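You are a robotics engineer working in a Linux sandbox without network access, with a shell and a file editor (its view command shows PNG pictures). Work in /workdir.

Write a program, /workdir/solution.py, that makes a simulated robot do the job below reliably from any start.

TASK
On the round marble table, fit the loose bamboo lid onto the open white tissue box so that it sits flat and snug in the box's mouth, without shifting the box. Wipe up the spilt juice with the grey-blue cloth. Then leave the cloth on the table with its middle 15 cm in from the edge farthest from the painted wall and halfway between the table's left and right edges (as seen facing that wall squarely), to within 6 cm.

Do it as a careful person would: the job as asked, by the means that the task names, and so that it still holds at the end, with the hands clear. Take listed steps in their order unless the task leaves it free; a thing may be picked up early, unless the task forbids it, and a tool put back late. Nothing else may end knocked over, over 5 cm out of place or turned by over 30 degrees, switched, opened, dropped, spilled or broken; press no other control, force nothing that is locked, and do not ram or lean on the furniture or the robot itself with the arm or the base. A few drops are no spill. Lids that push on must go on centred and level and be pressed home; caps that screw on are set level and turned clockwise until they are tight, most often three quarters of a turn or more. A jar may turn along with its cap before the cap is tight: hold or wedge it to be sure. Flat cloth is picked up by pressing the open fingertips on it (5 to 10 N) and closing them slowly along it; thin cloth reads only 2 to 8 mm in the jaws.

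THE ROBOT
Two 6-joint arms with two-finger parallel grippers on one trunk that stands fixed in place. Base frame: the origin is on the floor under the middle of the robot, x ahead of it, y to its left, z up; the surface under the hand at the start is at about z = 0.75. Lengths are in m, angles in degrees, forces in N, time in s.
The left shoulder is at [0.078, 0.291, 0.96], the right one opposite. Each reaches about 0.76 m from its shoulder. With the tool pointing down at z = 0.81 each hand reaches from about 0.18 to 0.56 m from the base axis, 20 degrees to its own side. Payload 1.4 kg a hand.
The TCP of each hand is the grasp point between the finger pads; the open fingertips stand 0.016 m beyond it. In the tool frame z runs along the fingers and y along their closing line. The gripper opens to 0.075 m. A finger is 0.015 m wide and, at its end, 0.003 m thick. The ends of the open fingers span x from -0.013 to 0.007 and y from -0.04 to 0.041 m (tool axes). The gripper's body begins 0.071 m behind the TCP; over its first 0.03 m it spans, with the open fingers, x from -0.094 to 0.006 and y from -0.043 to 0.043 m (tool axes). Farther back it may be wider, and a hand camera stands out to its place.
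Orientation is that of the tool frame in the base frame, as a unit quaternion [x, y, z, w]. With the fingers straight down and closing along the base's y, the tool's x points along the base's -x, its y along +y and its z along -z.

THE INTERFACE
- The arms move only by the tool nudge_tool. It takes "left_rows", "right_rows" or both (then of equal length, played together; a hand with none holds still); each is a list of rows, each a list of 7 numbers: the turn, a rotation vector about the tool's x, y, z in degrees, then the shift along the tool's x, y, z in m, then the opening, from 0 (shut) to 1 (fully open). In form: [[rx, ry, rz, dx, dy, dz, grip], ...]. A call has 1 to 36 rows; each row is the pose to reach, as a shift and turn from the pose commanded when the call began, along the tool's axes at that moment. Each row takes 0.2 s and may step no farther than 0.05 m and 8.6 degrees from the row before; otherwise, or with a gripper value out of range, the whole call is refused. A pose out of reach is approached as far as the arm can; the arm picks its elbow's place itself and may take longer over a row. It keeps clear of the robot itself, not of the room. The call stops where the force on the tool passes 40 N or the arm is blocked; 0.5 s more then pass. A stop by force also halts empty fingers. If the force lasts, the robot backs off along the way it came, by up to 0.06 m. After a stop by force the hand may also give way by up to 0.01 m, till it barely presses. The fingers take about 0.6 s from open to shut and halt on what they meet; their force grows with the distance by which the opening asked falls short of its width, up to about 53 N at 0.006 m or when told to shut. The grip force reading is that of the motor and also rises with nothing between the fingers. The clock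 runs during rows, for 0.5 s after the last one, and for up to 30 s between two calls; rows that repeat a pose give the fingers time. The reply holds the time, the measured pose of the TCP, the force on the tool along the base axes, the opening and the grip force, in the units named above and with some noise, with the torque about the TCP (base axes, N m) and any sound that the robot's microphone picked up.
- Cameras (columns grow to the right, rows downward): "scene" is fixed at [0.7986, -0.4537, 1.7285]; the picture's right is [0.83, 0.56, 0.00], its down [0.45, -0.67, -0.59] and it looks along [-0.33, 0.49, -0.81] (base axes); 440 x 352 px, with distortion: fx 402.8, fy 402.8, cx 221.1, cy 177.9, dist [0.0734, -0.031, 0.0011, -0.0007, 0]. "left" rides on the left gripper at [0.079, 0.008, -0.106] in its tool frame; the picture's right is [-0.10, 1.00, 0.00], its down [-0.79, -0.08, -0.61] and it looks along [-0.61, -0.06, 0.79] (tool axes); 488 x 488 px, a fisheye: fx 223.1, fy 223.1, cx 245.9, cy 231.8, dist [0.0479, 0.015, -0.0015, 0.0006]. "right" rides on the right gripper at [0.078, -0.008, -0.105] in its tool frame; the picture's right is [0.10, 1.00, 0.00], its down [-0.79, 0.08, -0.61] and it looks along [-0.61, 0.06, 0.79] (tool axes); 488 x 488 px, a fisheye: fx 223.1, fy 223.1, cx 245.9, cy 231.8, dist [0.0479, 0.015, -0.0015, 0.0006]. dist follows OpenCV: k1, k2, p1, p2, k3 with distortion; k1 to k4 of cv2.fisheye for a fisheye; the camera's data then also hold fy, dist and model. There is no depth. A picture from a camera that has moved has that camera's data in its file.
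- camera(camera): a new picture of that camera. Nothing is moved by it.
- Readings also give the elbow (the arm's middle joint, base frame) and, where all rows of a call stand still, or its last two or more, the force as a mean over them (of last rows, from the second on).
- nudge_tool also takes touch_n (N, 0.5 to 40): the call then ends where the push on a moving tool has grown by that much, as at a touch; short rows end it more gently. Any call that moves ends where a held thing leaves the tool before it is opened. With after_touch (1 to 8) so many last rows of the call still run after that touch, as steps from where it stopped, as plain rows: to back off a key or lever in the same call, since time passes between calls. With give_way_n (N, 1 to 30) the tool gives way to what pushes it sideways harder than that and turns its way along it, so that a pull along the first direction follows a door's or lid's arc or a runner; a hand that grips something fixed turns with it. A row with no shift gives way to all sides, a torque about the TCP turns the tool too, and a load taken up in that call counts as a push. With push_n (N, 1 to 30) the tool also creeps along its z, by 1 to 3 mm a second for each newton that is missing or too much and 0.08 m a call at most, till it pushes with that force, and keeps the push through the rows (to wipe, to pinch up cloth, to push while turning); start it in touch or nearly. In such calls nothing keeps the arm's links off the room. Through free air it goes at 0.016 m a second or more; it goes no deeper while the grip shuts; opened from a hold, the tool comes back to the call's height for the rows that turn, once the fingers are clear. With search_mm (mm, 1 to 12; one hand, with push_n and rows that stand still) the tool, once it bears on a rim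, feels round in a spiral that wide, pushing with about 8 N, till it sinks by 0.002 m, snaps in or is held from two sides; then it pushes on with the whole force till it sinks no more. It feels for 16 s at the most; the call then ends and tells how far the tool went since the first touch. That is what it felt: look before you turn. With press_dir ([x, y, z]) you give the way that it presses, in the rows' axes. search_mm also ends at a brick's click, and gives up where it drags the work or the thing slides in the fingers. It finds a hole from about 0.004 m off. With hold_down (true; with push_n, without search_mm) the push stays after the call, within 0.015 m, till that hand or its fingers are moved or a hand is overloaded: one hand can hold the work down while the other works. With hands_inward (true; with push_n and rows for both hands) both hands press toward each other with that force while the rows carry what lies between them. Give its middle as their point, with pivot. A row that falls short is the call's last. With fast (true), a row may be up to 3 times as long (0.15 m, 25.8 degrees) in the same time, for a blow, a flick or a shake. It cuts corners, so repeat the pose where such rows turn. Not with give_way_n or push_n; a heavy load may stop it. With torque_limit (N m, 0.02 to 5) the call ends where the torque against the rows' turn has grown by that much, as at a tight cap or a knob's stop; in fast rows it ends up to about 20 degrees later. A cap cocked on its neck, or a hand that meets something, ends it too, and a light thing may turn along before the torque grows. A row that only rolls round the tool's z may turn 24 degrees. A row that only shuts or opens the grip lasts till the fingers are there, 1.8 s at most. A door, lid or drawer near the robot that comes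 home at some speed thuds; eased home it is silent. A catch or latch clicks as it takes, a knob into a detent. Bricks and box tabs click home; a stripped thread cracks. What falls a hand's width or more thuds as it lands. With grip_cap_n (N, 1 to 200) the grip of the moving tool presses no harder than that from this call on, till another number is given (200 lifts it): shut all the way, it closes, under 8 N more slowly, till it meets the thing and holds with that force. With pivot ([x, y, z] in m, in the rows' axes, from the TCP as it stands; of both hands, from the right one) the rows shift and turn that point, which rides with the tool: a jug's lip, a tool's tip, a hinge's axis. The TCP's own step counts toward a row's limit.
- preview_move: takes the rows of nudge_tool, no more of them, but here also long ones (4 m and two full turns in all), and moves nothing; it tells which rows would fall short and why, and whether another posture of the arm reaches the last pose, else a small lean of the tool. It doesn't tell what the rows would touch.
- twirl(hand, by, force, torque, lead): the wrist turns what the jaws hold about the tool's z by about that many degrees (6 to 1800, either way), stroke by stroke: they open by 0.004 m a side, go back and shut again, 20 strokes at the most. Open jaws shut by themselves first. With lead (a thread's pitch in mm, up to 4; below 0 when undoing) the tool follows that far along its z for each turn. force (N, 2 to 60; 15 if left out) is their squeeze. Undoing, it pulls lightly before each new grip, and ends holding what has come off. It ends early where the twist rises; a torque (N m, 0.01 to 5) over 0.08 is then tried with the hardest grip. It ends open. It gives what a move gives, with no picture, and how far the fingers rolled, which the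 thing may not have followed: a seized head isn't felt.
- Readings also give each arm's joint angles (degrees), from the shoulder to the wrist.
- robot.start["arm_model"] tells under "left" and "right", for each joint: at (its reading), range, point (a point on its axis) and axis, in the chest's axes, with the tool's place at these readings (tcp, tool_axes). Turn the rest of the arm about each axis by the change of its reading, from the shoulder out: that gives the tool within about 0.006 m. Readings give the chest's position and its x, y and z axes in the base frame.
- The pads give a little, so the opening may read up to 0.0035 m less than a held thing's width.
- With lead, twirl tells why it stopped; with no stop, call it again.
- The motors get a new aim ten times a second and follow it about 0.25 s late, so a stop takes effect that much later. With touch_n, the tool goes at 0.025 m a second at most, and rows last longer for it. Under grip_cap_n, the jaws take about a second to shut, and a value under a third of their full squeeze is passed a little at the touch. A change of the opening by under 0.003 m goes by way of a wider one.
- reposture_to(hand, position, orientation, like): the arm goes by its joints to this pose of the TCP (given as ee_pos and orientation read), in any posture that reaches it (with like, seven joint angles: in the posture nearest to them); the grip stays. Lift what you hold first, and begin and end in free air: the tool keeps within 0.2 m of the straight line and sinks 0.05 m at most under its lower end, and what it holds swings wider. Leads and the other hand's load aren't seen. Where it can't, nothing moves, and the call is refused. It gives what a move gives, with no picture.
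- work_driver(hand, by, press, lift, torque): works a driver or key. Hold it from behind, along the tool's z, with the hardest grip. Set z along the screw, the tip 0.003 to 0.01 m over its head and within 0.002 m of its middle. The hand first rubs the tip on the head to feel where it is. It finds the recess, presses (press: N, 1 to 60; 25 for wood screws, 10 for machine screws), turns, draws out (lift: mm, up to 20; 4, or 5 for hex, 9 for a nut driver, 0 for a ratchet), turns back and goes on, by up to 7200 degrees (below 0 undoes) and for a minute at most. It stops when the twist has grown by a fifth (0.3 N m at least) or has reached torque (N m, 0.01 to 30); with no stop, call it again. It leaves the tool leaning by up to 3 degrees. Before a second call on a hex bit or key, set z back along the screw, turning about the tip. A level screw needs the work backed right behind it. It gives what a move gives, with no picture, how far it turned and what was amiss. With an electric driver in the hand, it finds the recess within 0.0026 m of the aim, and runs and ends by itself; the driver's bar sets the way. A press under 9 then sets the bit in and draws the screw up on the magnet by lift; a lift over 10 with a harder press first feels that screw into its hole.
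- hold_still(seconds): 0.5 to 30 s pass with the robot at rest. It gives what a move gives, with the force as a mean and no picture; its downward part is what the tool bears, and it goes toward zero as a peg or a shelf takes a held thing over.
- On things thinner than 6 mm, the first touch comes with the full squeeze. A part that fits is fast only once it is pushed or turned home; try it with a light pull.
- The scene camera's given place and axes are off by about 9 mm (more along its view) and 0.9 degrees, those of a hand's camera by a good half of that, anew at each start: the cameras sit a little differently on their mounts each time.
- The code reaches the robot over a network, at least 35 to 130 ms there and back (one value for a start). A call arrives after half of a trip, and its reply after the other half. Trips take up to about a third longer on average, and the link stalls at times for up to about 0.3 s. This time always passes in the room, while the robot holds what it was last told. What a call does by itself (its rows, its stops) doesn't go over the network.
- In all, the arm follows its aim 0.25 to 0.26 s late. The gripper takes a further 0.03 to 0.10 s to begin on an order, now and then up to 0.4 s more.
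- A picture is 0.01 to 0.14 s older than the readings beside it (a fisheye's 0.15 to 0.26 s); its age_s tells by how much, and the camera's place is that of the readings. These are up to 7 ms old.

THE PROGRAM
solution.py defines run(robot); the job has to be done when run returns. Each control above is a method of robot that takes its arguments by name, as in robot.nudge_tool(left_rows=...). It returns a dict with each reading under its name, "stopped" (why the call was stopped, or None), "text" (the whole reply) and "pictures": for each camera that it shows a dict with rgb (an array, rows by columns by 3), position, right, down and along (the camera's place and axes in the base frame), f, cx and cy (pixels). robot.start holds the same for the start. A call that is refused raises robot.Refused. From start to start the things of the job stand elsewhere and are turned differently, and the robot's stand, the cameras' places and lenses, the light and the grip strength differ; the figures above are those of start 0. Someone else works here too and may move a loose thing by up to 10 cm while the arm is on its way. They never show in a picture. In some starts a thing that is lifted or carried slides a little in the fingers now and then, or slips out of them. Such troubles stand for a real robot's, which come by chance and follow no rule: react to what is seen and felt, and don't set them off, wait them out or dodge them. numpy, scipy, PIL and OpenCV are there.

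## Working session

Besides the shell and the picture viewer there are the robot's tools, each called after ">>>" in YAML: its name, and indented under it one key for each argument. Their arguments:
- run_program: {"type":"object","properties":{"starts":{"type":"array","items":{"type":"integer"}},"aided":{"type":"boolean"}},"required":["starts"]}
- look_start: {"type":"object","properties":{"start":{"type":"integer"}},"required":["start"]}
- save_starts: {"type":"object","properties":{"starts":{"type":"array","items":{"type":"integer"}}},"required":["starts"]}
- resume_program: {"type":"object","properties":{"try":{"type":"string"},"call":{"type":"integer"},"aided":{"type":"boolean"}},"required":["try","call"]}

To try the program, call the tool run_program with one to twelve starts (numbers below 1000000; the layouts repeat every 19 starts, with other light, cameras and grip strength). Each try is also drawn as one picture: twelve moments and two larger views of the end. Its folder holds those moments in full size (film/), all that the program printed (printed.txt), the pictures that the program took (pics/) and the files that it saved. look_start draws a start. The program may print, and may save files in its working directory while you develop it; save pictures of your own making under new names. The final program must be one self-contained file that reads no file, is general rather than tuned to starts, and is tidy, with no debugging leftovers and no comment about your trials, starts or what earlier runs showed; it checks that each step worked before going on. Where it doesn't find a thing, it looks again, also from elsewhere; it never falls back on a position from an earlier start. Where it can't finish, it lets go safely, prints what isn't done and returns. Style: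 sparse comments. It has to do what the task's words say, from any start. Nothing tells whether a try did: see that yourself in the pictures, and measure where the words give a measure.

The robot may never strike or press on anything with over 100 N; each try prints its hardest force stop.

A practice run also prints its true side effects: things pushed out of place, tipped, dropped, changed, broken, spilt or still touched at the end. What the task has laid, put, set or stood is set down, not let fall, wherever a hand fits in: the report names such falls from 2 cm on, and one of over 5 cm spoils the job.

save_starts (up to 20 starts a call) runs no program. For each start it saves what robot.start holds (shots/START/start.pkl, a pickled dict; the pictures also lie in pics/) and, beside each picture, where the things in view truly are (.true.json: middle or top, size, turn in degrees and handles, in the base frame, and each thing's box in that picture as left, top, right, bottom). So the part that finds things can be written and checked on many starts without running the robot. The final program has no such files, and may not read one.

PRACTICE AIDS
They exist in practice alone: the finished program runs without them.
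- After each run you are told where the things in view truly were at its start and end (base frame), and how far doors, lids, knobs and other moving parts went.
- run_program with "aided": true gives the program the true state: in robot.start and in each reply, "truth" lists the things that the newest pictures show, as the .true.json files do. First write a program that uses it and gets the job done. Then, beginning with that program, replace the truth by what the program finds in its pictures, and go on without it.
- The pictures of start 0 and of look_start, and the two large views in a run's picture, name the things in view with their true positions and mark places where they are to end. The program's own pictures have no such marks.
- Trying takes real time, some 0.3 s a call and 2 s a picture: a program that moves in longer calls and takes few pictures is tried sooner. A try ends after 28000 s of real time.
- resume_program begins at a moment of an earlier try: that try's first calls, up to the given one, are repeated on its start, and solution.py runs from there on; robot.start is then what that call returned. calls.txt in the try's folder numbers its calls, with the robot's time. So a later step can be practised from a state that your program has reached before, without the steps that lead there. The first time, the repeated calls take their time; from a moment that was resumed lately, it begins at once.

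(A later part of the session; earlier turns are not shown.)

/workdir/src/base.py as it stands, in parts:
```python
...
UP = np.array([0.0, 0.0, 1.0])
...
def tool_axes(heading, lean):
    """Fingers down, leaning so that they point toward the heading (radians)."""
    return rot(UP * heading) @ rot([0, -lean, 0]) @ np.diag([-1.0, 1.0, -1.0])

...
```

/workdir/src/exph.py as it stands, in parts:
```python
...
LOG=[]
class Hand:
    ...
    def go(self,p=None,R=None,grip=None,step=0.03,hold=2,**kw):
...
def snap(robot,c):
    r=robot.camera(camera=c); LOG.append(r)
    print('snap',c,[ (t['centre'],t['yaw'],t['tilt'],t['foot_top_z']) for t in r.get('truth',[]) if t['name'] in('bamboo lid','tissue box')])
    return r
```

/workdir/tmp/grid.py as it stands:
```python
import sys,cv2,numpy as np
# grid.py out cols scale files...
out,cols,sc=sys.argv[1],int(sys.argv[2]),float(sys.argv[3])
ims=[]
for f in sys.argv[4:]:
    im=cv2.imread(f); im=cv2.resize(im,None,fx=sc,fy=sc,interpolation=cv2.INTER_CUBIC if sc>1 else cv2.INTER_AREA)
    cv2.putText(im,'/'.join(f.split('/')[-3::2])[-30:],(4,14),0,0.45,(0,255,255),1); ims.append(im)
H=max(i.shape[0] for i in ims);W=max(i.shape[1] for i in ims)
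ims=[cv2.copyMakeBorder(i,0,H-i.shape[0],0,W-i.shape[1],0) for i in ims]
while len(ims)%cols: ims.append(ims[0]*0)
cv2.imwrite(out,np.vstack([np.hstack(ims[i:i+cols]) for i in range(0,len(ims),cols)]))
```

>>> resume_program:
  try: "runs/005_start0"
  call: 15
  aided: true

```text
start 0: the program ran to its end; ended at 39 s after 21 calls; force stops 0; side effects: none; picture: runs/006_start0/film.png
truly, at the start (base frame, m): bamboo lid middle [0.479, 0.371, 0.756], turned 46.0 degrees; mouth top [0.63, 0.148, 0.827], turned -45.0 degrees; microfibre cloth middle [0.338, 0.052, 0.757], its own corners [[0.42, -0.021, 0.772], [0.443, -0.016, 0.753], [0.441, -0.018, 0.757], [0.416, -0.021, 0.757]], 26% lying open; round marble table top [0.568, 0.073, 0.75], turned -45.0 degrees; tissue middle [0.628, 0.146, 0.818], its own corners [[0.532, 0.182, 0.818], [0.665, 0.051, 0.818], [0.665, 0.051, 0.819], [0.532, 0.182, 0.819]], 55% lying open; tissue stack middle [0.63, 0.148, 0.786], turned -45.0 degrees; tissue box middle [0.63, 0.148, 0.791], turned -45.0 degrees
truly, at the end (base frame, m): bamboo lid middle [0.472, 0.37, 0.756], turned 44.0 degrees; mouth top [0.63, 0.148, 0.827], turned -45.0 degrees; microfibre cloth middle [0.338, 0.052, 0.757], its own corners [[0.42, -0.021, 0.772], [0.443, -0.016, 0.753], [0.441, -0.018, 0.757], [0.416, -0.021, 0.757]], 26% lying open; round marble table top [0.568, 0.073, 0.75], turned -45.0 degrees; tissue middle [0.628, 0.146, 0.818], its own corners [[0.532, 0.182, 0.818], [0.665, 0.051, 0.818], [0.665, 0.051, 0.819], [0.532, 0.182, 0.819]], 55% lying open; tissue stack middle [0.63, 0.148, 0.786], turned -45.0 degrees; tissue box middle [0.63, 0.148, 0.791], turned -45.0 degrees
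[]
snap left [([0.483, 0.37, 0.757], 45.0, 0, [0.75, 0.763]), ([0.63, 0.148, 0.791], -45.0, 0, [0.75, 0.832])]
left go [0.4935 0.3241 0.7833] err mm [ -1.1   0.5 -14.2] deg [0.   0.55 0.03] F [-0.3, 0.8, -2.4] op 0.0462 52.2 None []
snap left [([0.481, 0.37, 0.757], 45.0, 1, [0.75, 0.765]), ([0.63, 0.148, 0.791], -45.0, 0, [0.75, 0.832])]
left go [0.4935 0.3241 0.7913] err mm [ -6.2  -0.2 -18.7] deg [-0.23  1.75 -0.  ] F [2.3, -0.5, -3.9] op 0.0462 52.4 None []
snap left [([0.476, 0.37, 0.761], 45.0, 2, [0.751, 0.771]), ([0.63, 0.148, 0.791], -45.0, 0, [0.75, 0.832])]
left go [0.4935 0.3241 0.7993] err mm [ -9.8   0.6 -21.8] deg [-0.22  2.39 -0.01] F [1.9, -1.1, -4.3] op 0.0462 52.2 None []
snap left [([0.472, 0.37, 0.766], 45.0, 2, [0.754, 0.777]), ([0.63, 0.148, 0.791], -45.0, 0, [0.75, 0.832])]
left go [0.4935 0.3241 0.8073] err mm [-11.1   0.8 -22.1] deg [-0.26  2.76  0.02] F [1.0, -0.4, -3.7] op 0.0462 52.3 None []
snap left [([0.471, 0.371, 0.774], 45.0, 3, [0.761, 0.786]), ([0.63, 0.148, 0.791], -45.0, 0, [0.75, 0.832])]
left go [0.4935 0.3241 0.8153] err mm [ -6.    0.5 -15.1] deg [-0.33  1.43 -0.05] F [0.3, 0.4, -0.3] op 0.0002 40.8 stopped in row 5 (left hand): the held thing left the tool; the commanded pose is now the measured one ['stopped in row 5 (left hand): the held thing left the tool; the commanded pose is now the measured one']
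snap left [([0.472, 0.37, 0.756], 44.0, 0, [0.75, 0.763]), ([0.63, 0.148, 0.791], -45.0, 0, [0.75, 0.832])]
left go [0.4875 0.3246 0.8082] err mm [-3.3  0.2 -6.7] deg [ 0.05  0.81 -0.01] F [-0.5, 1.0, -2.1] op 0.0002 40.6 None []
snap left [([0.472, 0.37, 0.756], 44.0, 0, [0.75, 0.763]), ([0.63, 0.148, 0.791], -45.0, 0, [0.75, 0.832])]
left go [0.4875 0.3246 0.8162] err mm [-3.6  0.4 -7.4] deg [ 0.05  0.81 -0.01] F [-0.3, 0.4, -2.5] op 0.0002 40.9 None []
snap left [([0.472, 0.37, 0.756], 44.0, 0, [0.75, 0.763]), ([0.63, 0.148, 0.791], -45.0, 0, [0.75, 0.832])]
left go [0.4875 0.3246 0.8242] err mm [-2.7 -0.1 -7.2] deg [0.12 0.84 0.12] F [0.4, 0.0, -2.0] op 0.0002 40.7 None []
snap left [([0.472, 0.37, 0.756], 44.0, 0, [0.75, 0.763]), ([0.63, 0.148, 0.791], -45.0, 0, [0.75, 0.832])]
left go [0.4875 0.3246 0.8322] err mm [-2.5 -0.2 -7.9] deg [0.01 0.91 0.  ] F [-1.0, 0.1, -2.4] op 0.0002 41.0 None []
snap left [([0.472, 0.37, 0.756], 44.0, 0, [0.75, 0.763]), ([0.63, 0.148, 0.791], -45.0, 0, [0.75, 0.832])]
snap scene [([0.472, 0.37, 0.756], 44.0, 0, [0.75, 0.763]), ([0.63, 0.148, 0.791], -45.0, 0, [0.75, 0.832])]
```

```bash
cd /workdir; cat > src/exp3.py <<'E'
def run(robot):
    T={t['name']:t for t in robot.start['truth']}
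    L=Hand(robot,'left'); Rr=Hand(robot,'right')
    r=Rr.go([0.3,-0.25,1.0],tool_axes(0,0))
    for k in range(3):
        print('=== attempt',k)
        for h in [0.06,0.04]:
            lid=np.array(T['bamboo lid']['centre']); y=np.radians((T['bamboo lid']['yaw']+90)%180-90)
            u=np.array([np.cos(y),np.sin(y),0]);v=np.cross(UP,u)
            R=tool_axes(y,np.radians(35))
            g=lid-0.025*u-0.039*v; g[2]=0.767
            L.go(g+[0,0,h],R,grip=1); T.update({t['name']:t for t in snap(robot,'left')['truth']})
        L.go(g+[0,0,-0.012],R,step=0.01)
        L.go(grip=0,hold=5); 
        r=L.go(L.cp+[0,0,0.06],step=0.01); T.update({t['name']:t for t in snap(robot,'left')['truth']})
        if r['left_opening']>0.02:
            r=L.go(L.cp+[0,0,0.1],step=0.02); snap(robot,'left')
            r=L.go(L.cp+[0,0,-0.155],step=0.02); snap(robot,'left')
            L.go(grip=1,hold=4)
            L.go(L.cp+[0,0,0.06]); T.update({t['name']:t for t in snap(robot,'left')['truth']})
    pickle.dump(LOG,open('log.pkl','wb'))
E
cat src/base.py src/exph.py src/exp3.py > solution.py
```

```text
(no output)
```

>>> run_program:
  starts: [0,3]
  aided: true

```text
start 0: the program ran to its end; ended at 58 s after 46 calls; force stops 0; side effects: none; picture: runs/007_start0/film.png
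truly, at the start (base frame, m): bamboo lid middle [0.479, 0.371, 0.756], turned 46.0 degrees; mouth top [0.63, 0.148, 0.827], turned -45.0 degrees; microfibre cloth middle [0.338, 0.052, 0.757], its own corners [[0.42, -0.021, 0.772], [0.443, -0.016, 0.753], [0.441, -0.018, 0.757], [0.416, -0.021, 0.757]], 26% lying open; round marble table top [0.568, 0.073, 0.75], turned -45.0 degrees; tissue middle [0.628, 0.146, 0.818], its own corners [[0.532, 0.182, 0.818], [0.665, 0.051, 0.818], [0.665, 0.051, 0.819], [0.532, 0.182, 0.819]], 55% lying open; tissue stack middle [0.63, 0.148, 0.786], turned -45.0 degrees; tissue box middle [0.63, 0.148, 0.791], turned -45.0 degrees
truly, at the end (base frame, m): bamboo lid middle [0.475, 0.357, 0.756], turned 35.0 degrees; mouth top [0.63, 0.148, 0.827], turned -45.0 degrees; microfibre cloth middle [0.338, 0.052, 0.757], its own corners [[0.42, -0.021, 0.772], [0.443, -0.016, 0.753], [0.441, -0.018, 0.757], [0.416, -0.021, 0.757]], 26% lying open; round marble table top [0.568, 0.073, 0.75], turned -45.0 degrees; tissue middle [0.628, 0.146, 0.818], its own corners [[0.532, 0.182, 0.818], [0.665, 0.051, 0.818], [0.665, 0.051, 0.819], [0.532, 0.182, 0.819]], 55% lying open; tissue stack middle [0.63, 0.148, 0.786], turned -45.0 degrees; tissue box middle [0.63, 0.148, 0.791], turned -45.0 degrees
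eg [-0.31  2.09 -0.05] F [-0.5, -0.1, -3.1] op 0.0462 52.8 None []
snap left [([0.469, 0.358, 0.892], 36.0, 4, [0.877, 0.907]), ([0.63, 0.148, 0.791], -45.0, 0, [0.75, 0.832])]
left go [0.4833 0.3129 0.76  ] err mm [ 1.3 -0.7  7. ] deg [-0.21 -0.41 -0.05] F [0.1, -0.3, 4.0] op 0.0462 52.5 None []
snap left [([0.477, 0.358, 0.757], 36.0, 1, [0.75, 0.765]), ([0.63, 0.148, 0.791], -45.0, 0, [0.75, 0.832])]
left go [0.4833 0.3129 0.76  ] err mm [-1.9  3.1  8.4] deg [0.58 0.21 0.38] F [-1.1, 0.5, 1.8] op 0.0748 0.0 None []
left go [0.4833 0.3129 0.82  ] err mm [-2.5  2.9 -8. ] deg [0.63 0.49 0.3 ] F [0.4, 0.8, -1.8] op 0.0751 0.1 None []
snap left [([0.477, 0.358, 0.756], 36.0, 0, [0.75, 0.763]), ([0.63, 0.148, 0.791], -45.0, 0, [0.75, 0.832])]
=== attempt 2
left go [0.4797 0.3118 0.827 ] err mm [ 2.6  1.4 -4.8] deg [ 0.27 -0.22  0.59] F [2.8, 0.7, -1.1] op 0.0751 0.0 None []
snap left [([0.477, 0.358, 0.756], 36.0, 0, [0.75, 0.763]), ([0.63, 0.148, 0.791], -45.0, 0, [0.75, 0.832])]
left go [0.4797 0.3118 0.807 ] err mm [3.3 1.  4.3] deg [ 0.25 -0.87  0.54] F [-0.1, 1.2, 1.0] op 0.0751 0.1 None []
snap left [([0.477, 0.358, 0.756], 36.0, 0, [0.75, 0.763]), ([0.63, 0.148, 0.791], -45.0, 0, [0.75, 0.832])]
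left go [0.4797 0.3118 0.755 ] err mm [ 2.7  1.8 12.1] deg [ 0.27 -0.71  0.31] F [-4.1, 0.7, 7.8] op 0.0747 0.1 None []
left go [0.4797 0.3118 0.755 ] err mm [ 6.4  1.  11.4] deg [-0.02 -1.69  0.24] F [-4.1, 0.6, 5.9] op 0.0466 52.4 None []
left go [0.4797 0.3118 0.815 ] err mm [ -8.3   0.5 -10.7] deg [0.04 1.99 0.27] F [-0.2, -0.3, -3.9] op 0.0462 52.1 None []
snap left [([0.464, 0.358, 0.794], 35.0, 3, [0.78, 0.807]), ([0.63, 0.148, 0.791], -45.0, 0, [0.75, 0.832])]
left go [0.4797 0.3118 0.915 ] err mm [ -6.    0.2 -12.5] deg [-0.11  2.1   0.21] F [0.4, 0.1, -3.7] op 0.0462 51.8 None []
snap left [([0.466, 0.358, 0.892], 35.0, 3, [0.878, 0.906]), ([0.63, 0.148, 0.791], -45.0, 0, [0.75, 0.832])]
left go [0.4797 0.3118 0.76  ] err mm [ 1.3 -0.1  7. ] deg [-0.16 -0.09  0.24] F [-1.8, -0.7, 5.3] op 0.0462 52.0 None []
snap left [([0.475, 0.357, 0.757], 35.0, 0, [0.75, 0.764]), ([0.63, 0.148, 0.791], -45.0, 0, [0.75, 0.832])]
left go [0.4797 0.3118 0.76  ] err mm [-2.   3.8  8.6] deg [0.71 0.65 0.72] F [-1.9, 0.1, 2.0] op 0.0747 0.1 None []
left go [0.4797 0.3118 0.82  ] err mm [-2.6  3.1 -6.7] deg [0.25 0.42 0.4 ] F [0.7, -0.3, -1.7] op 0.075 0.0 None []
snap left [([0.475, 0.357, 0.756], 35.0, 0, [0.75, 0.763]), ([0.63, 0.148, 0.791], -45.0, 0, [0.75, 0.832])]

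start 3: the program ran to its end; ended at 55 s after 46 calls; force stops 0; side effects: none; picture: runs/007_start3/film.png
truly, at the start (base frame, m): bamboo lid middle [0.409, 0.209, 0.756], turned 35.0 degrees; mouth top [0.595, 0.043, 0.827], turned -45.0 degrees; microfibre cloth middle [0.303, -0.054, 0.757], its own corners [[0.385, -0.127, 0.772], [0.407, -0.122, 0.753], [0.406, -0.123, 0.757], [0.381, -0.126, 0.757]], 26% lying open; round marble table top [0.533, -0.033, 0.75], turned -45.0 degrees; tissue middle [0.592, 0.04, 0.818], its own corners [[0.497, 0.076, 0.818], [0.629, -0.055, 0.818], [0.629, -0.055, 0.819], [0.497, 0.076, 0.819]], 55% lying open; tissue stack middle [0.595, 0.043, 0.786], turned -45.0 degrees; tissue box middle [0.595, 0.043, 0.791], turned -45.0 degrees
truly, at the end (base frame, m): bamboo lid middle [0.386, 0.175, 0.756], turned 26.0 degrees; mouth top [0.595, 0.043, 0.827], turned -45.0 degrees; microfibre cloth middle [0.303, -0.054, 0.757], its own corners [[0.385, -0.127, 0.772], [0.407, -0.122, 0.753], [0.406, -0.123, 0.757], [0.381, -0.126, 0.757]], 26% lying open; round marble table top [0.533, -0.033, 0.75], turned -45.0 degrees; tissue middle [0.592, 0.04, 0.818], its own corners [[0.497, 0.076, 0.818], [0.629, -0.055, 0.818], [0.629, -0.055, 0.819], [0.497, 0.076, 0.819]], 55% lying open; tissue stack middle [0.595, 0.043, 0.786], turned -45.0 degrees; tissue box middle [0.595, 0.043, 0.791], turned -45.0 degrees
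 0.76  ] err mm [-2.   0.   4.1] deg [-0.08  0.53  0.17] F [-0.6, -0.1, 2.7] op 0.046 49.1 None []
snap left [([0.412, 0.201, 0.758], 34.0, 1, [0.75, 0.765]), ([0.595, 0.043, 0.791], -45.0, 0, [0.75, 0.832])]
left go [0.4131 0.1587 0.76  ] err mm [ 0.8 -2.   4.4] deg [-0.42 -0.33  0.12] F [-0.2, -1.1, 2.9] op 0.075 0.1 None []
left go [0.4131 0.1587 0.82  ] err mm [-1.7  0.6 -5.6] deg [-0.12  0.29  0.12] F [0.0, -1.0, -2.6] op 0.075 0.2 None []
snap left [([0.412, 0.201, 0.756], 34.0, 0, [0.75, 0.763]), ([0.595, 0.043, 0.791], -45.0, 0, [0.75, 0.832])]
=== attempt 2
left go [0.4131 0.1547 0.827 ] err mm [-2.7  3.  -6.4] deg [0.23 0.74 0.18] F [1.2, 0.4, -2.6] op 0.075 0.1 None []
snap left [([0.412, 0.201, 0.756], 34.0, 0, [0.75, 0.763]), ([0.595, 0.043, 0.791], -45.0, 0, [0.75, 0.832])]
left go [0.4131 0.1547 0.807 ] err mm [1.6 0.2 3.3] deg [-0.42 -0.33  0.12] F [1.2, -0.6, 1.9] op 0.075 0.0 None []
snap left [([0.412, 0.201, 0.756], 34.0, 0, [0.75, 0.763]), ([0.595, 0.043, 0.791], -45.0, 0, [0.75, 0.832])]
left go [0.4131 0.1547 0.755 ] err mm [ 2.9 -0.3  6.9] deg [-0.18 -0.26  0.08] F [-0.9, 0.0, 5.3] op 0.075 0.1 None []
left go [0.4131 0.1547 0.755 ] err mm [-0.7  5.7  5.4] deg [1.34 0.47 0.11] F [0.5, -1.6, 5.5] op 0.0462 52.1 None []
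left go [0.4131 0.1547 0.815 ] err mm [ -5.7   3.3 -10.3] deg [0.54 1.48 0.09] F [0.4, 0.3, -3.9] op 0.0458 50.7 None []
snap left [([0.407, 0.2, 0.796], 33.0, 4, [0.782, 0.811]), ([0.595, 0.043, 0.791], -45.0, 0, [0.75, 0.832])]
left go [0.4131 0.1547 0.915 ] err mm [-1.   1.4 -5.7] deg [0.19 0.88 0.15] F [-0.4, -0.1, 0.3] op 0.0 38.7 stopped in row 7 (left hand): the held thing left the tool; the commanded pose is now the measured one ['stopped in row 7 (left hand): the held thing left the tool; the commanded pose is now the measured one']
snap left [([0.386, 0.173, 0.756], 26.0, 0, [0.75, 0.763]), ([0.595, 0.043, 0.791], -45.0, 0, [0.75, 0.832])]
left go [0.4121 0.1561 0.7543] err mm [ 7.3 -2.8 17.9] deg [-0.22 -1.74  0.04] F [-2.7, 1.4, 8.4] op 0.0 38.6 None []
snap left [([0.386, 0.172, 0.756], 26.0, 0, [0.75, 0.763]), ([0.595, 0.043, 0.791], -45.0, 0, [0.75, 0.832])]
left go [0.4121 0.1561 0.7543] err mm [ 23.7 -16.7  22.1] deg [-2.98 -5.73 -0.06] F [-1.3, -0.9, 6.6] op 0.0744 0.0 None []
left go [0.4121 0.1561 0.8143] err mm [-1.9  1.4 -3.3] deg [0.49 0.26 0.17] F [-1.1, -0.6, -1.6] op 0.075 0.0 None []
snap left [([0.386, 0.175, 0.756], 26.0, 0, [0.75, 0.763]), ([0.595, 0.043, 0.791], -45.0, 0, [0.75, 0.832])]
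```

```bash
cd /workdir; for d in runs/007* runs/008*; do echo $d; sed -e 's/, (\[0.[56].*0.832\])//' -e 's/deg.*F \[/F [/' $d/printed.txt | cut -c1-150; done
```

```text
runs/007_start0
right go [ 0.3  -0.25  1.  ] err mm [-0.9  0.3 -1.5] F [2.7, 1.4, 1.2] op 0.0751 0.1 None []
=== attempt 0
left go [0.4897 0.3259 0.827 ] err mm [-2.2 -3.2 -0.4] F [-2.6, 0.0, 1.7] op 0.075 0.0 None []
snap left [([0.479, 0.371, 0.756], 46.0, 0, [0.75, 0.763])]
left go [0.4897 0.3259 0.807 ] err mm [ 3.2 -2.8  5.5] F [1.0, -0.1, 2.7] op 0.075 0.0 None []
snap left [([0.479, 0.371, 0.756], 46.0, 0, [0.75, 0.763])]
left go [0.4897 0.3259 0.755 ] err mm [ 2.2 -2.3 11.8] F [-3.7, -0.8, 6.9] op 0.0748 0.1 None []
left go [0.4897 0.3259 0.755 ] err mm [ 7.3 -3.6 11.4] F [-1.0, 0.1, 4.8] op 0.0464 52.7 None []
left go [0.4897 0.3259 0.815 ] err mm [ -8.4  -2.2 -12.3] F [0.1, 0.0, -4.2] op 0.0464 53.2 None []
snap left [([0.47, 0.37, 0.793], 44.0, 4, [0.779, 0.807])]
left go [0.4897 0.3259 0.915 ] err mm [-2.6 -2.1 -8.3] F [-0.5, 0.2, 0.1] op 0.0001 41.3 stopped in row 7 (left hand): the held thing left the tool; t
snap left [([0.471, 0.355, 0.756], 38.0, 0, [0.75, 0.763])]
left go [0.4871 0.3238 0.7517] err mm [13.1  1.4 26.6] F [-3.7, -0.1, 11.3] op 0.0001 40.6 None []
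snap left [([0.48, 0.357, 0.756], 38.0, 0, [0.75, 0.763])]
left go [0.4871 0.3238 0.7517] err mm [28.9 -7.2 28.8] F [-1.7, -2.4, 9.0] op 0.0745 0.1 None []
left go [0.4871 0.3238 0.8117] err mm [-7.7 -1.9 -6.1] F [-1.9, 0.1, -1.6] op 0.0746 0.1 None []
snap left [([0.479, 0.359, 0.756], 38.0, 0, [0.75, 0.763])]
=== attempt 1
left go [0.4833 0.3129 0.827 ] err mm [-1.2  3.6 -2.5] F [3.5, -1.1, -1.1] op 0.0746 0.0 None []
snap left [([0.479, 0.359, 0.756], 38.0, 0, [0.75, 0.763])]
left go [0.4833 0.3129 0.807 ] err mm [2.9 3.  6.1] F [0.2, 0.1, 2.2] op 0.0746 0.1 None []
snap left [([0.479, 0.359, 0.756], 38.0, 0, [0.75, 0.763])]
left go [0.4833 0.3129 0.755 ] err mm [ 2.9  2.3 12.2] F [-2.2, -0.4, 8.1] op 0.0739 0.1 None []
left go [0.4833 0.3129 0.755 ] err mm [ 6.8 -1.4 11.7] F [-1.6, -0.2, 5.5] op 0.0462 52.7 None []
left go [0.4833 0.3129 0.815 ] err mm [ -8.2   0.3 -13.5] F [-0.4, 0.6, -3.9] op 0.0462 52.8 None []
snap left [([0.467, 0.358, 0.791], 36.0, 4, [0.776, 0.806])]
left go [0.4833 0.3129 0.915 ] err mm [ -6.2  -0.3 -12.4] F [-0.5, -0.1, -3.1] op 0.0462 52.8 None []
snap left [([0.469, 0.358, 0.892], 36.0, 4, [0.877, 0.907])]
left go [0.4833 0.3129 0.76  ] err mm [ 1.3 -0.7  7. ] F [0.1, -0.3, 4.0] op 0.0462 52.5 None []
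snap left [([0.477, 0.358, 0.757], 36.0, 1, [0.75, 0.765])]
left go [0.4833 0.3129 0.76  ] err mm [-1.9  3.1  8.4] F [-1.1, 0.5, 1.8] op 0.0748 0.0 None []
left go [0.4833 0.3129 0.82  ] err mm [-2.5  2.9 -8. ] F [0.4, 0.8, -1.8] op 0.0751 0.1 None []
snap left [([0.477, 0.358, 0.756], 36.0, 0, [0.75, 0.763])]
=== attempt 2
left go [0.4797 0.3118 0.827 ] err mm [ 2.6  1.4 -4.8] F [2.8, 0.7, -1.1] op 0.0751 0.0 None []
snap left [([0.477, 0.358, 0.756], 36.0, 0, [0.75, 0.763])]
left go [0.4797 0.3118 0.807 ] err mm [3.3 1.  4.3] F [-0.1, 1.2, 1.0] op 0.0751 0.1 None []
snap left [([0.477, 0.358, 0.756], 36.0, 0, [0.75, 0.763])]
left go [0.4797 0.3118 0.755 ] err mm [ 2.7  1.8 12.1] F [-4.1, 0.7, 7.8] op 0.0747 0.1 None []
left go [0.4797 0.3118 0.755 ] err mm [ 6.4  1.  11.4] F [-4.1, 0.6, 5.9] op 0.0466 52.4 None []
left go [0.4797 0.3118 0.815 ] err mm [ -8.3   0.5 -10.7] F [-0.2, -0.3, -3.9] op 0.0462 52.1 None []
snap left [([0.464, 0.358, 0.794], 35.0, 3, [0.78, 0.807])]
left go [0.4797 0.3118 0.915 ] err mm [ -6.    0.2 -12.5] F [0.4, 0.1, -3.7] op 0.0462 51.8 None []
snap left [([0.466, 0.358, 0.892], 35.0, 3, [0.878, 0.906])]
left go [0.4797 0.3118 0.76  ] err mm [ 1.3 -0.1  7. ] F [-1.8, -0.7, 5.3] op 0.0462 52.0 None []
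snap left [([0.475, 0.357, 0.757], 35.0, 0, [0.75, 0.764])]
left go [0.4797 0.3118 0.76  ] err mm [-2.   3.8  8.6] F [-1.9, 0.1, 2.0] op 0.0747 0.1 None []
left go [0.4797 0.3118 0.82  ] err mm [-2.6  3.1 -6.7] F [0.7, -0.3, -1.7] op 0.075 0.0 None []
snap left [([0.475, 0.357, 0.756], 35.0, 0, [0.75, 0.763])]
runs/007_start3
right go [ 0.3  -0.25  1.  ] err mm [-0.2  1.2 -0.3] F [2.8, 0.5, 1.4] op 0.0748 0.1 None []
=== attempt 0
left go [0.4109 0.1627 0.827 ] err mm [-0.5 -2.1  3. ] F [-0.9, -0.3, 2.2] op 0.0751 0.2 None []
snap left [([0.409, 0.209, 0.756], 35.0, 0, [0.75, 0.763])]
left go [0.4109 0.1627 0.807 ] err mm [-0.7 -1.6  2.9] F [0.2, -1.1, 2.4] op 0.0751 0.1 None []
snap left [([0.409, 0.209, 0.756], 35.0, 0, [0.75, 0.763])]
left go [0.4109 0.1627 0.755 ] err mm [ 1.7 -3.3  7. ] F [-1.9, -1.4, 6.0] op 0.0751 0.1 None []
left go [0.4109 0.1627 0.755 ] err mm [-3.4  3.3  5.4] F [-2.1, -0.5, 5.8] op 0.0461 51.9 None []
left go [0.4109 0.1627 0.815 ] err mm [ -5.8   2.2 -10.1] F [0.1, -0.1, -3.9] op 0.0461 51.7 None []
snap left [([0.406, 0.208, 0.799], 34.0, 1, [0.79, 0.809])]
left go [0.4109 0.1627 0.915 ] err mm [ -4.1   0.7 -10.4] F [0.7, -0.3, -4.3] op 0.046 51.8 None []
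snap left [([0.408, 0.207, 0.899], 35.0, 2, [0.889, 0.908])]
left go [0.4109 0.1627 0.76  ] err mm [-1.  -0.6  2.6] F [-1.5, -0.1, 2.9] op 0.046 51.6 None []
snap left [([0.412, 0.205, 0.758], 34.0, 1, [0.75, 0.766])]
left go [0.4109 0.1627 0.76  ] err mm [ 1.2 -2.1  2.5] F [-0.5, 0.8, 2.4] op 0.0749 0.1 None []
left go [0.4109 0.1627 0.82  ] err mm [-3.2 -0.  -5. ] F [0.7, -0.3, -1.8] op 0.0749 0.1 None []
snap left [([0.412, 0.205, 0.756], 34.0, 0, [0.75, 0.763])]
=== attempt 1
left go [0.4131 0.1587 0.827 ] err mm [-3.2  1.1 -5.6] F [0.6, 0.5, -1.5] op 0.0749 0.0 None []
snap left [([0.412, 0.205, 0.756], 34.0, 0, [0.75, 0.763])]
left go [0.4131 0.1587 0.807 ] err mm [ 2.2 -1.9  4.1] F [-2.6, 2.2, 1.6] op 0.0749 0.1 None []
snap left [([0.412, 0.205, 0.756], 34.0, 0, [0.75, 0.763])]
left go [0.4131 0.1587 0.755 ] err mm [ 2.7 -1.8  6.7] F [-0.3, -0.1, 4.9] op 0.0749 0.1 None []
left go [0.4131 0.1587 0.755 ] err mm [ 2.2 -0.5  6.2] F [-2.6, 1.1, 3.8] op 0.0467 51.5 None []
left go [0.4131 0.1587 0.815 ] err mm [-6.4  2.2 -9.4] F [-0.1, 0.8, -3.0] op 0.046 49.5 None []
snap left [([0.407, 0.204, 0.799], 34.0, 1, [0.79, 0.807])]
left go [0.4131 0.1587 0.915 ] err mm [-3.1  1.1 -9.4] F [-0.2, 0.2, -3.4] op 0.046 48.4 None []
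snap left [([0.41, 0.202, 0.898], 34.0, 1, [0.889, 0.907])]
left go [0.4131 0.1587 0.76  ] err mm [-2.   0.   4.1] F [-0.6, -0.1, 2.7] op 0.046 49.1 None []
snap left [([0.412, 0.201, 0.758], 34.0, 1, [0.75, 0.765])]
left go [0.4131 0.1587 0.76  ] err mm [ 0.8 -2.   4.4] F [-0.2, -1.1, 2.9] op 0.075 0.1 None []
left go [0.4131 0.1587 0.82  ] err mm [-1.7  0.6 -5.6] F [0.0, -1.0, -2.6] op 0.075 0.2 None []
snap left [([0.412, 0.201, 0.756], 34.0, 0, [0.75, 0.763])]
=== attempt 2
left go [0.4131 0.1547 0.827 ] err mm [-2.7  3.  -6.4] F [1.2, 0.4, -2.6] op 0.075 0.1 None []
snap left [([0.412, 0.201, 0.756], 34.0, 0, [0.75, 0.763])]
left go [0.4131 0.1547 0.807 ] err mm [1.6 0.2 3.3] F [1.2, -0.6, 1.9] op 0.075 0.0 None []
snap left [([0.412, 0.201, 0.756], 34.0, 0, [0.75, 0.763])]
left go [0.4131 0.1547 0.755 ] err mm [ 2.9 -0.3  6.9] F [-0.9, 0.0, 5.3] op 0.075 0.1 None []
left go [0.4131 0.1547 0.755 ] err mm [-0.7  5.7  5.4] F [0.5, -1.6, 5.5] op 0.0462 52.1 None []
left go [0.4131 0.1547 0.815 ] err mm [ -5.7   3.3 -10.3] F [0.4, 0.3, -3.9] op 0.0458 50.7 None []
snap left [([0.407, 0.2, 0.796], 33.0, 4, [0.782, 0.811])]
left go [0.4131 0.1547 0.915 ] err mm [-1.   1.4 -5.7] F [-0.4, -0.1, 0.3] op 0.0 38.7 stopped in row 7 (left hand): the held thing left the tool; the
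snap left [([0.386, 0.173, 0.756], 26.0, 0, [0.75, 0.763])]
left go [0.4121 0.1561 0.7543] err mm [ 7.3 -2.8 17.9] F [-2.7, 1.4, 8.4] op 0.0 38.6 None []
snap left [([0.386, 0.172, 0.756], 26.0, 0, [0.75, 0.763])]
left go [0.4121 0.1561 0.7543] err mm [ 23.7 -16.7  22.1] F [-1.3, -0.9, 6.6] op 0.0744 0.0 None []
left go [0.4121 0.1561 0.8143] err mm [-1.9  1.4 -3.3] F [-1.1, -0.6, -1.6] op 0.075 0.0 None []
snap left [([0.386, 0.175, 0.756], 26.0, 0, [0.75, 0.763])]
runs/008*sed: can't read runs/008*/printed.txt: No such file or directory
```

```bash
cd /workdir; cat > src/exp3.py <<'E'
def run(robot):
    T={t['name']:t for t in robot.start['truth']}
    def look(c='left'): T.update({t['name']:t for t in snap(robot,c)['truth']})
    L=Hand(robot,'left'); Rr=Hand(robot,'right')
    r=Rr.go([0.3,-0.25,1.0],tool_axes(0,0))
    for k in range(4):
        print('=== attempt',k)
        for h in [0.06,0.04]:
            lid=np.array(T['bamboo lid']['centre']); y=np.radians((T['bamboo lid']['yaw']+90)%180-90)
            u=np.array([np.cos(y),np.sin(y),0]);v=np.cross(UP,u)
            R=tool_axes(y,np.radians(35))
            g=lid-0.035*u-0.039*v; g[2]=0.767
            L.go(g+[0,0,h],R,grip=1); look()
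        L.go(g+[0,0,-0.01],R,step=0.01)
        L.go(grip=0,hold=5); 
        r=L.go(L.cp+[0,0,0.19],step=0.02); look()
        if r['left_opening']>0.02: break
    box=np.array(T['mouth']['top']); y=-np.pi/4
    u=np.array([np.cos(y),np.sin(y),0]);v=np.cross(UP,u)
    R=tool_axes(y,np.radians(35))
    g=box-0.035*u-0.039*v
    L.go(g+[0,0,0.12],R); look()
    Rr.go([0.45,-0.1,0.95],tool_axes(0.8,0.5),grip=0)
    Rr.go([0.62,-0.03,0.87],tool_axes(0.45,1.1)); look('right')
    L.go(g+[0,0,0.08],R); look();look('right')
    L.go(g+[0,0,0.05],R); look();look('right');look('scene')
    L.go(g+[0,0,0.035],R); look();look('right');look('scene')
    pickle.dump(LOG,open('log.pkl','wb'))
E
cat src/base.py src/exph.py src/exp3.py > solution.py
```

```text
(no output)
```

>>> run_program:
  starts: [0]
  aided: true

```text
start 0: the program ran to its end; ended at 29 s after 25 calls; force stops 0; side effects: tissue box lid is still touched; picture: runs/008_start0/film.png
truly, at the start (base frame, m): bamboo lid middle [0.479, 0.371, 0.756], turned 46.0 degrees; mouth top [0.63, 0.148, 0.827], turned -45.0 degrees; microfibre cloth middle [0.338, 0.052, 0.757], its own corners [[0.42, -0.021, 0.772], [0.443, -0.016, 0.753], [0.441, -0.018, 0.757], [0.416, -0.021, 0.757]], 26% lying open; round marble table top [0.568, 0.073, 0.75], turned -45.0 degrees; tissue middle [0.628, 0.146, 0.818], its own corners [[0.532, 0.182, 0.818], [0.665, 0.051, 0.818], [0.665, 0.051, 0.819], [0.532, 0.182, 0.819]], 55% lying open; tissue stack middle [0.63, 0.148, 0.786], turned -45.0 degrees; tissue box middle [0.63, 0.148, 0.791], turned -45.0 degrees
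truly, at the end (base frame, m): bamboo lid middle [0.626, 0.153, 0.847], turned -45.0 degrees; mouth top [0.63, 0.148, 0.827], turned -45.0 degrees; microfibre cloth middle [0.338, 0.052, 0.757], its own corners [[0.42, -0.021, 0.772], [0.443, -0.016, 0.753], [0.441, -0.018, 0.757], [0.416, -0.021, 0.757]], 26% lying open; round marble table top [0.568, 0.073, 0.75], turned -45.0 degrees; tissue middle [0.628, 0.146, 0.818], its own corners [[0.532, 0.182, 0.818], [0.665, 0.051, 0.818], [0.665, 0.051, 0.819], [0.532, 0.182, 0.819]], 55% lying open; tissue stack middle [0.63, 0.148, 0.786], turned -45.0 degrees; tissue box middle [0.63, 0.148, 0.791], turned -45.0 degrees
 err mm [ 1.9 -3.3  4.7] deg [-0.57 -0.43 -0.72] F [0.9, -0.1, 2.5] op 0.075 0.0 None []
snap left [([0.479, 0.371, 0.756], 46.0, 0, [0.75, 0.763]), ([0.63, 0.148, 0.791], -45.0, 0, [0.75, 0.832])]
left go [0.4827 0.3187 0.757 ] err mm [ 1.8 -2.2  9.7] deg [-0.58 -0.58 -0.49] F [-3.3, -0.8, 6.4] op 0.0748 0.1 None []
left go [0.4827 0.3187 0.757 ] err mm [ 4.5 -1.7 10.4] deg [-0.3  -1.33  0.03] F [-2.4, -0.1, 4.9] op 0.0462 52.2 None []
left go [0.4827 0.3187 0.947 ] err mm [ -2.5  -1.6 -13.1] deg [-0.38  2.02 -0.05] F [0.8, 0.0, -3.8] op 0.0462 52.3 None []
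snap left [([0.475, 0.37, 0.922], 45.0, 3, [0.909, 0.936]), ([0.63, 0.148, 0.791], -45.0, 0, [0.75, 0.832])]
left go [0.5777 0.1452 0.947 ] err mm [-6.9  4.4 -6.6] deg [0.27 1.27 0.82] F [-7.3, 1.9, -3.3] op 0.0462 52.2 None []
snap left [([0.626, 0.155, 0.926], -45.0, 2, [0.915, 0.937]), ([0.63, 0.148, 0.791], -45.0, 0, [0.75, 0.832])]
right go [ 0.45 -0.1   0.95] err mm [-1.9 -4.5  1.2] deg [-0.44  0.12 -0.65] F [-2.6, -1.6, -1.0] op 0.0003 40.4 None []
right go [ 0.62 -0.03  0.87] err mm [-2.3 -3.6  0.7] deg [-0.23  0.26  0.15] F [-5.1, -2.2, 1.3] op 0.0003 40.6 None []
snap right [([0.626, 0.154, 0.926], -45.0, 2, [0.915, 0.937]), ([0.63, 0.148, 0.791], -45.0, 0, [0.75, 0.832])]
left go [0.5777 0.1452 0.907 ] err mm [-7.8  3.2 -1.1] deg [0.35 1.35 0.71] F [1.6, -0.4, -0.2] op 0.0462 52.0 None []
snap left [([0.625, 0.154, 0.891], -45.0, 2, [0.88, 0.902]), ([0.63, 0.148, 0.791], -45.0, 0, [0.75, 0.832])]
snap right [([0.625, 0.154, 0.891], -45.0, 2, [0.88, 0.902]), ([0.63, 0.148, 0.791], -45.0, 0, [0.75, 0.832])]
left go [0.5777 0.1452 0.877 ] err mm [-7.8  2.9 -1.7] deg [0.29 1.5  0.66] F [-0.3, 0.7, 0.4] op 0.0457 51.9 None []
snap left [([0.625, 0.154, 0.861], -45.0, 2, [0.85, 0.872]), ([0.63, 0.148, 0.791], -45.0, 0, [0.75, 0.832])]
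snap right [([0.625, 0.154, 0.861], -45.0, 2, [0.85, 0.872]), ([0.63, 0.148, 0.791], -45.0, 0, [0.75, 0.832])]
snap scene [([0.625, 0.154, 0.861], -45.0, 2, [0.85, 0.872]), ([0.63, 0.148, 0.791], -45.0, 0, [0.75, 0.832])]
left go [0.5777 0.1452 0.862 ] err mm [-6.4  2.7 -1. ] deg [0.2  1.3  0.69] F [0.3, -0.2, 0.2] op 0.0457 52.2 None []
snap left [([0.626, 0.153, 0.847], -45.0, 2, [0.836, 0.858]), ([0.63, 0.148, 0.791], -45.0, 0, [0.75, 0.832])]
snap right [([0.626, 0.153, 0.847], -45.0, 2, [0.836, 0.858]), ([0.63, 0.148, 0.791], -45.0, 0, [0.75, 0.832])]
snap scene [([0.626, 0.153, 0.847], -45.0, 2, [0.836, 0.858]), ([0.63, 0.148, 0.791], -45.0, 0, [0.75, 0.832])]
```

```bash
cd /workdir; python3 tmp/grid.py tmp/g.png 4 1 $(ls runs/008_start0/pics/*.png | grep -v 000_ | tail -11)
```

```text
(no output)
```

View /workdir/tmp/g.png

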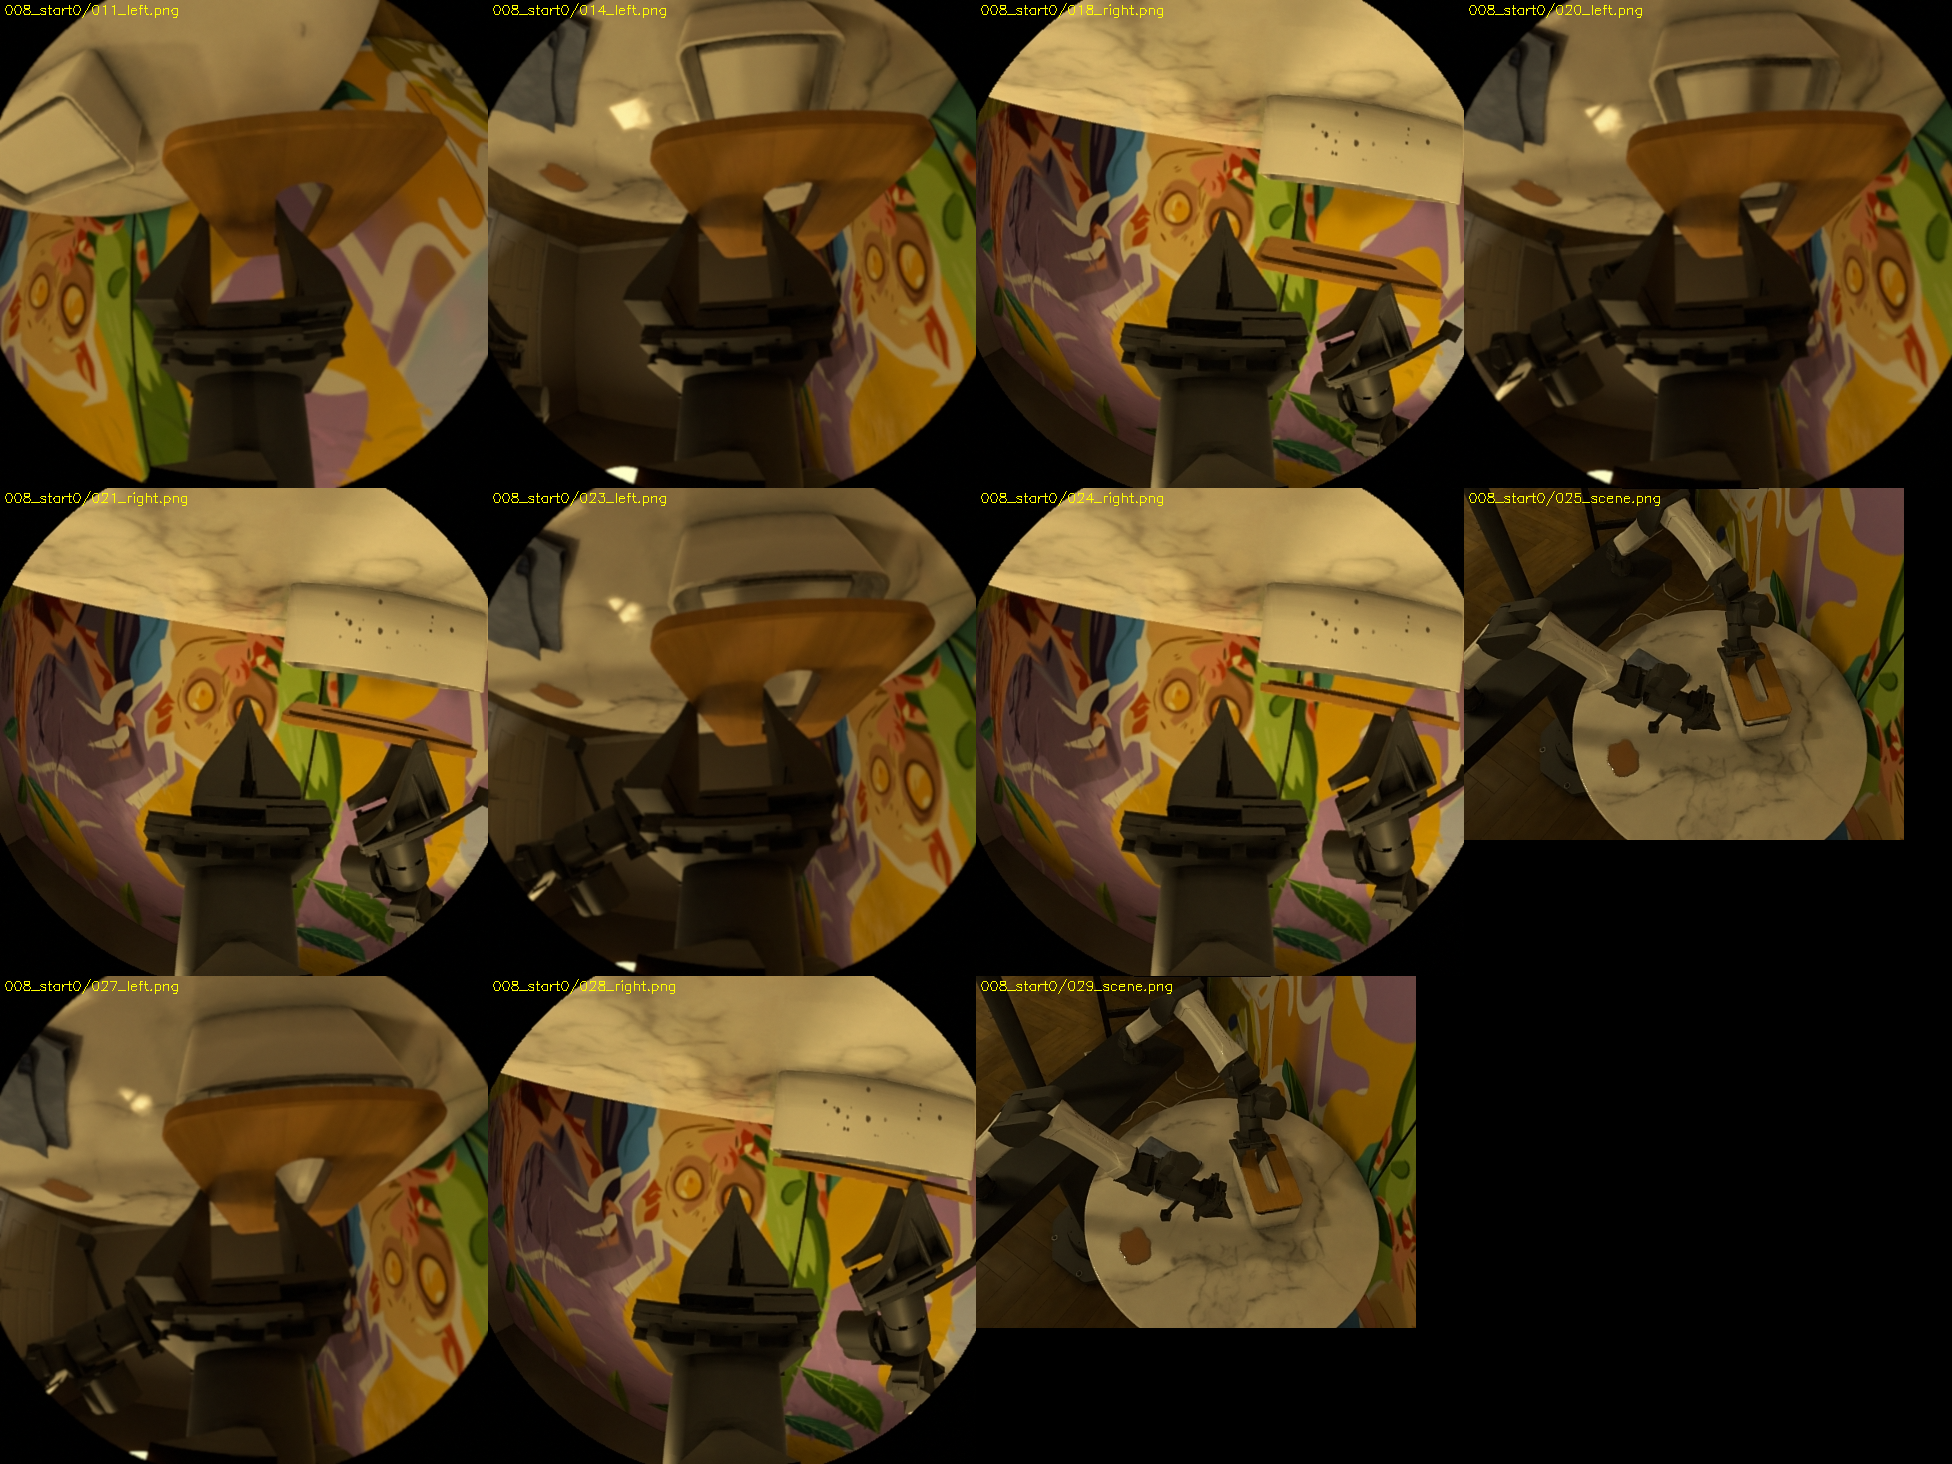

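```bash
cd /workdir; python3 - <<'E'
import cv2,numpy as np
a=cv2.imread('runs/008_start0/pics/018_right.png')[225:310,270:480]
b=cv2.imread('runs/008_start0/pics/024_right.png')[160:250,270:480]
c=cv2.imread('runs/008_start0/pics/023_left.png')[10:270,150:460]
f=lambda a,s:cv2.resize((255*(a/255.)**0.8).astype(np.uint8),None,fx=s,fy=s,interpolation=cv2.INTER_CUBIC)
a,b,c=f(a,6),f(b,6),f(c,4)
cv2.imwrite('tmp/z.png',np.vstack([a[:,:1240],b[:,:1240],c[:800]]))
E
```

```text
(no output)
```

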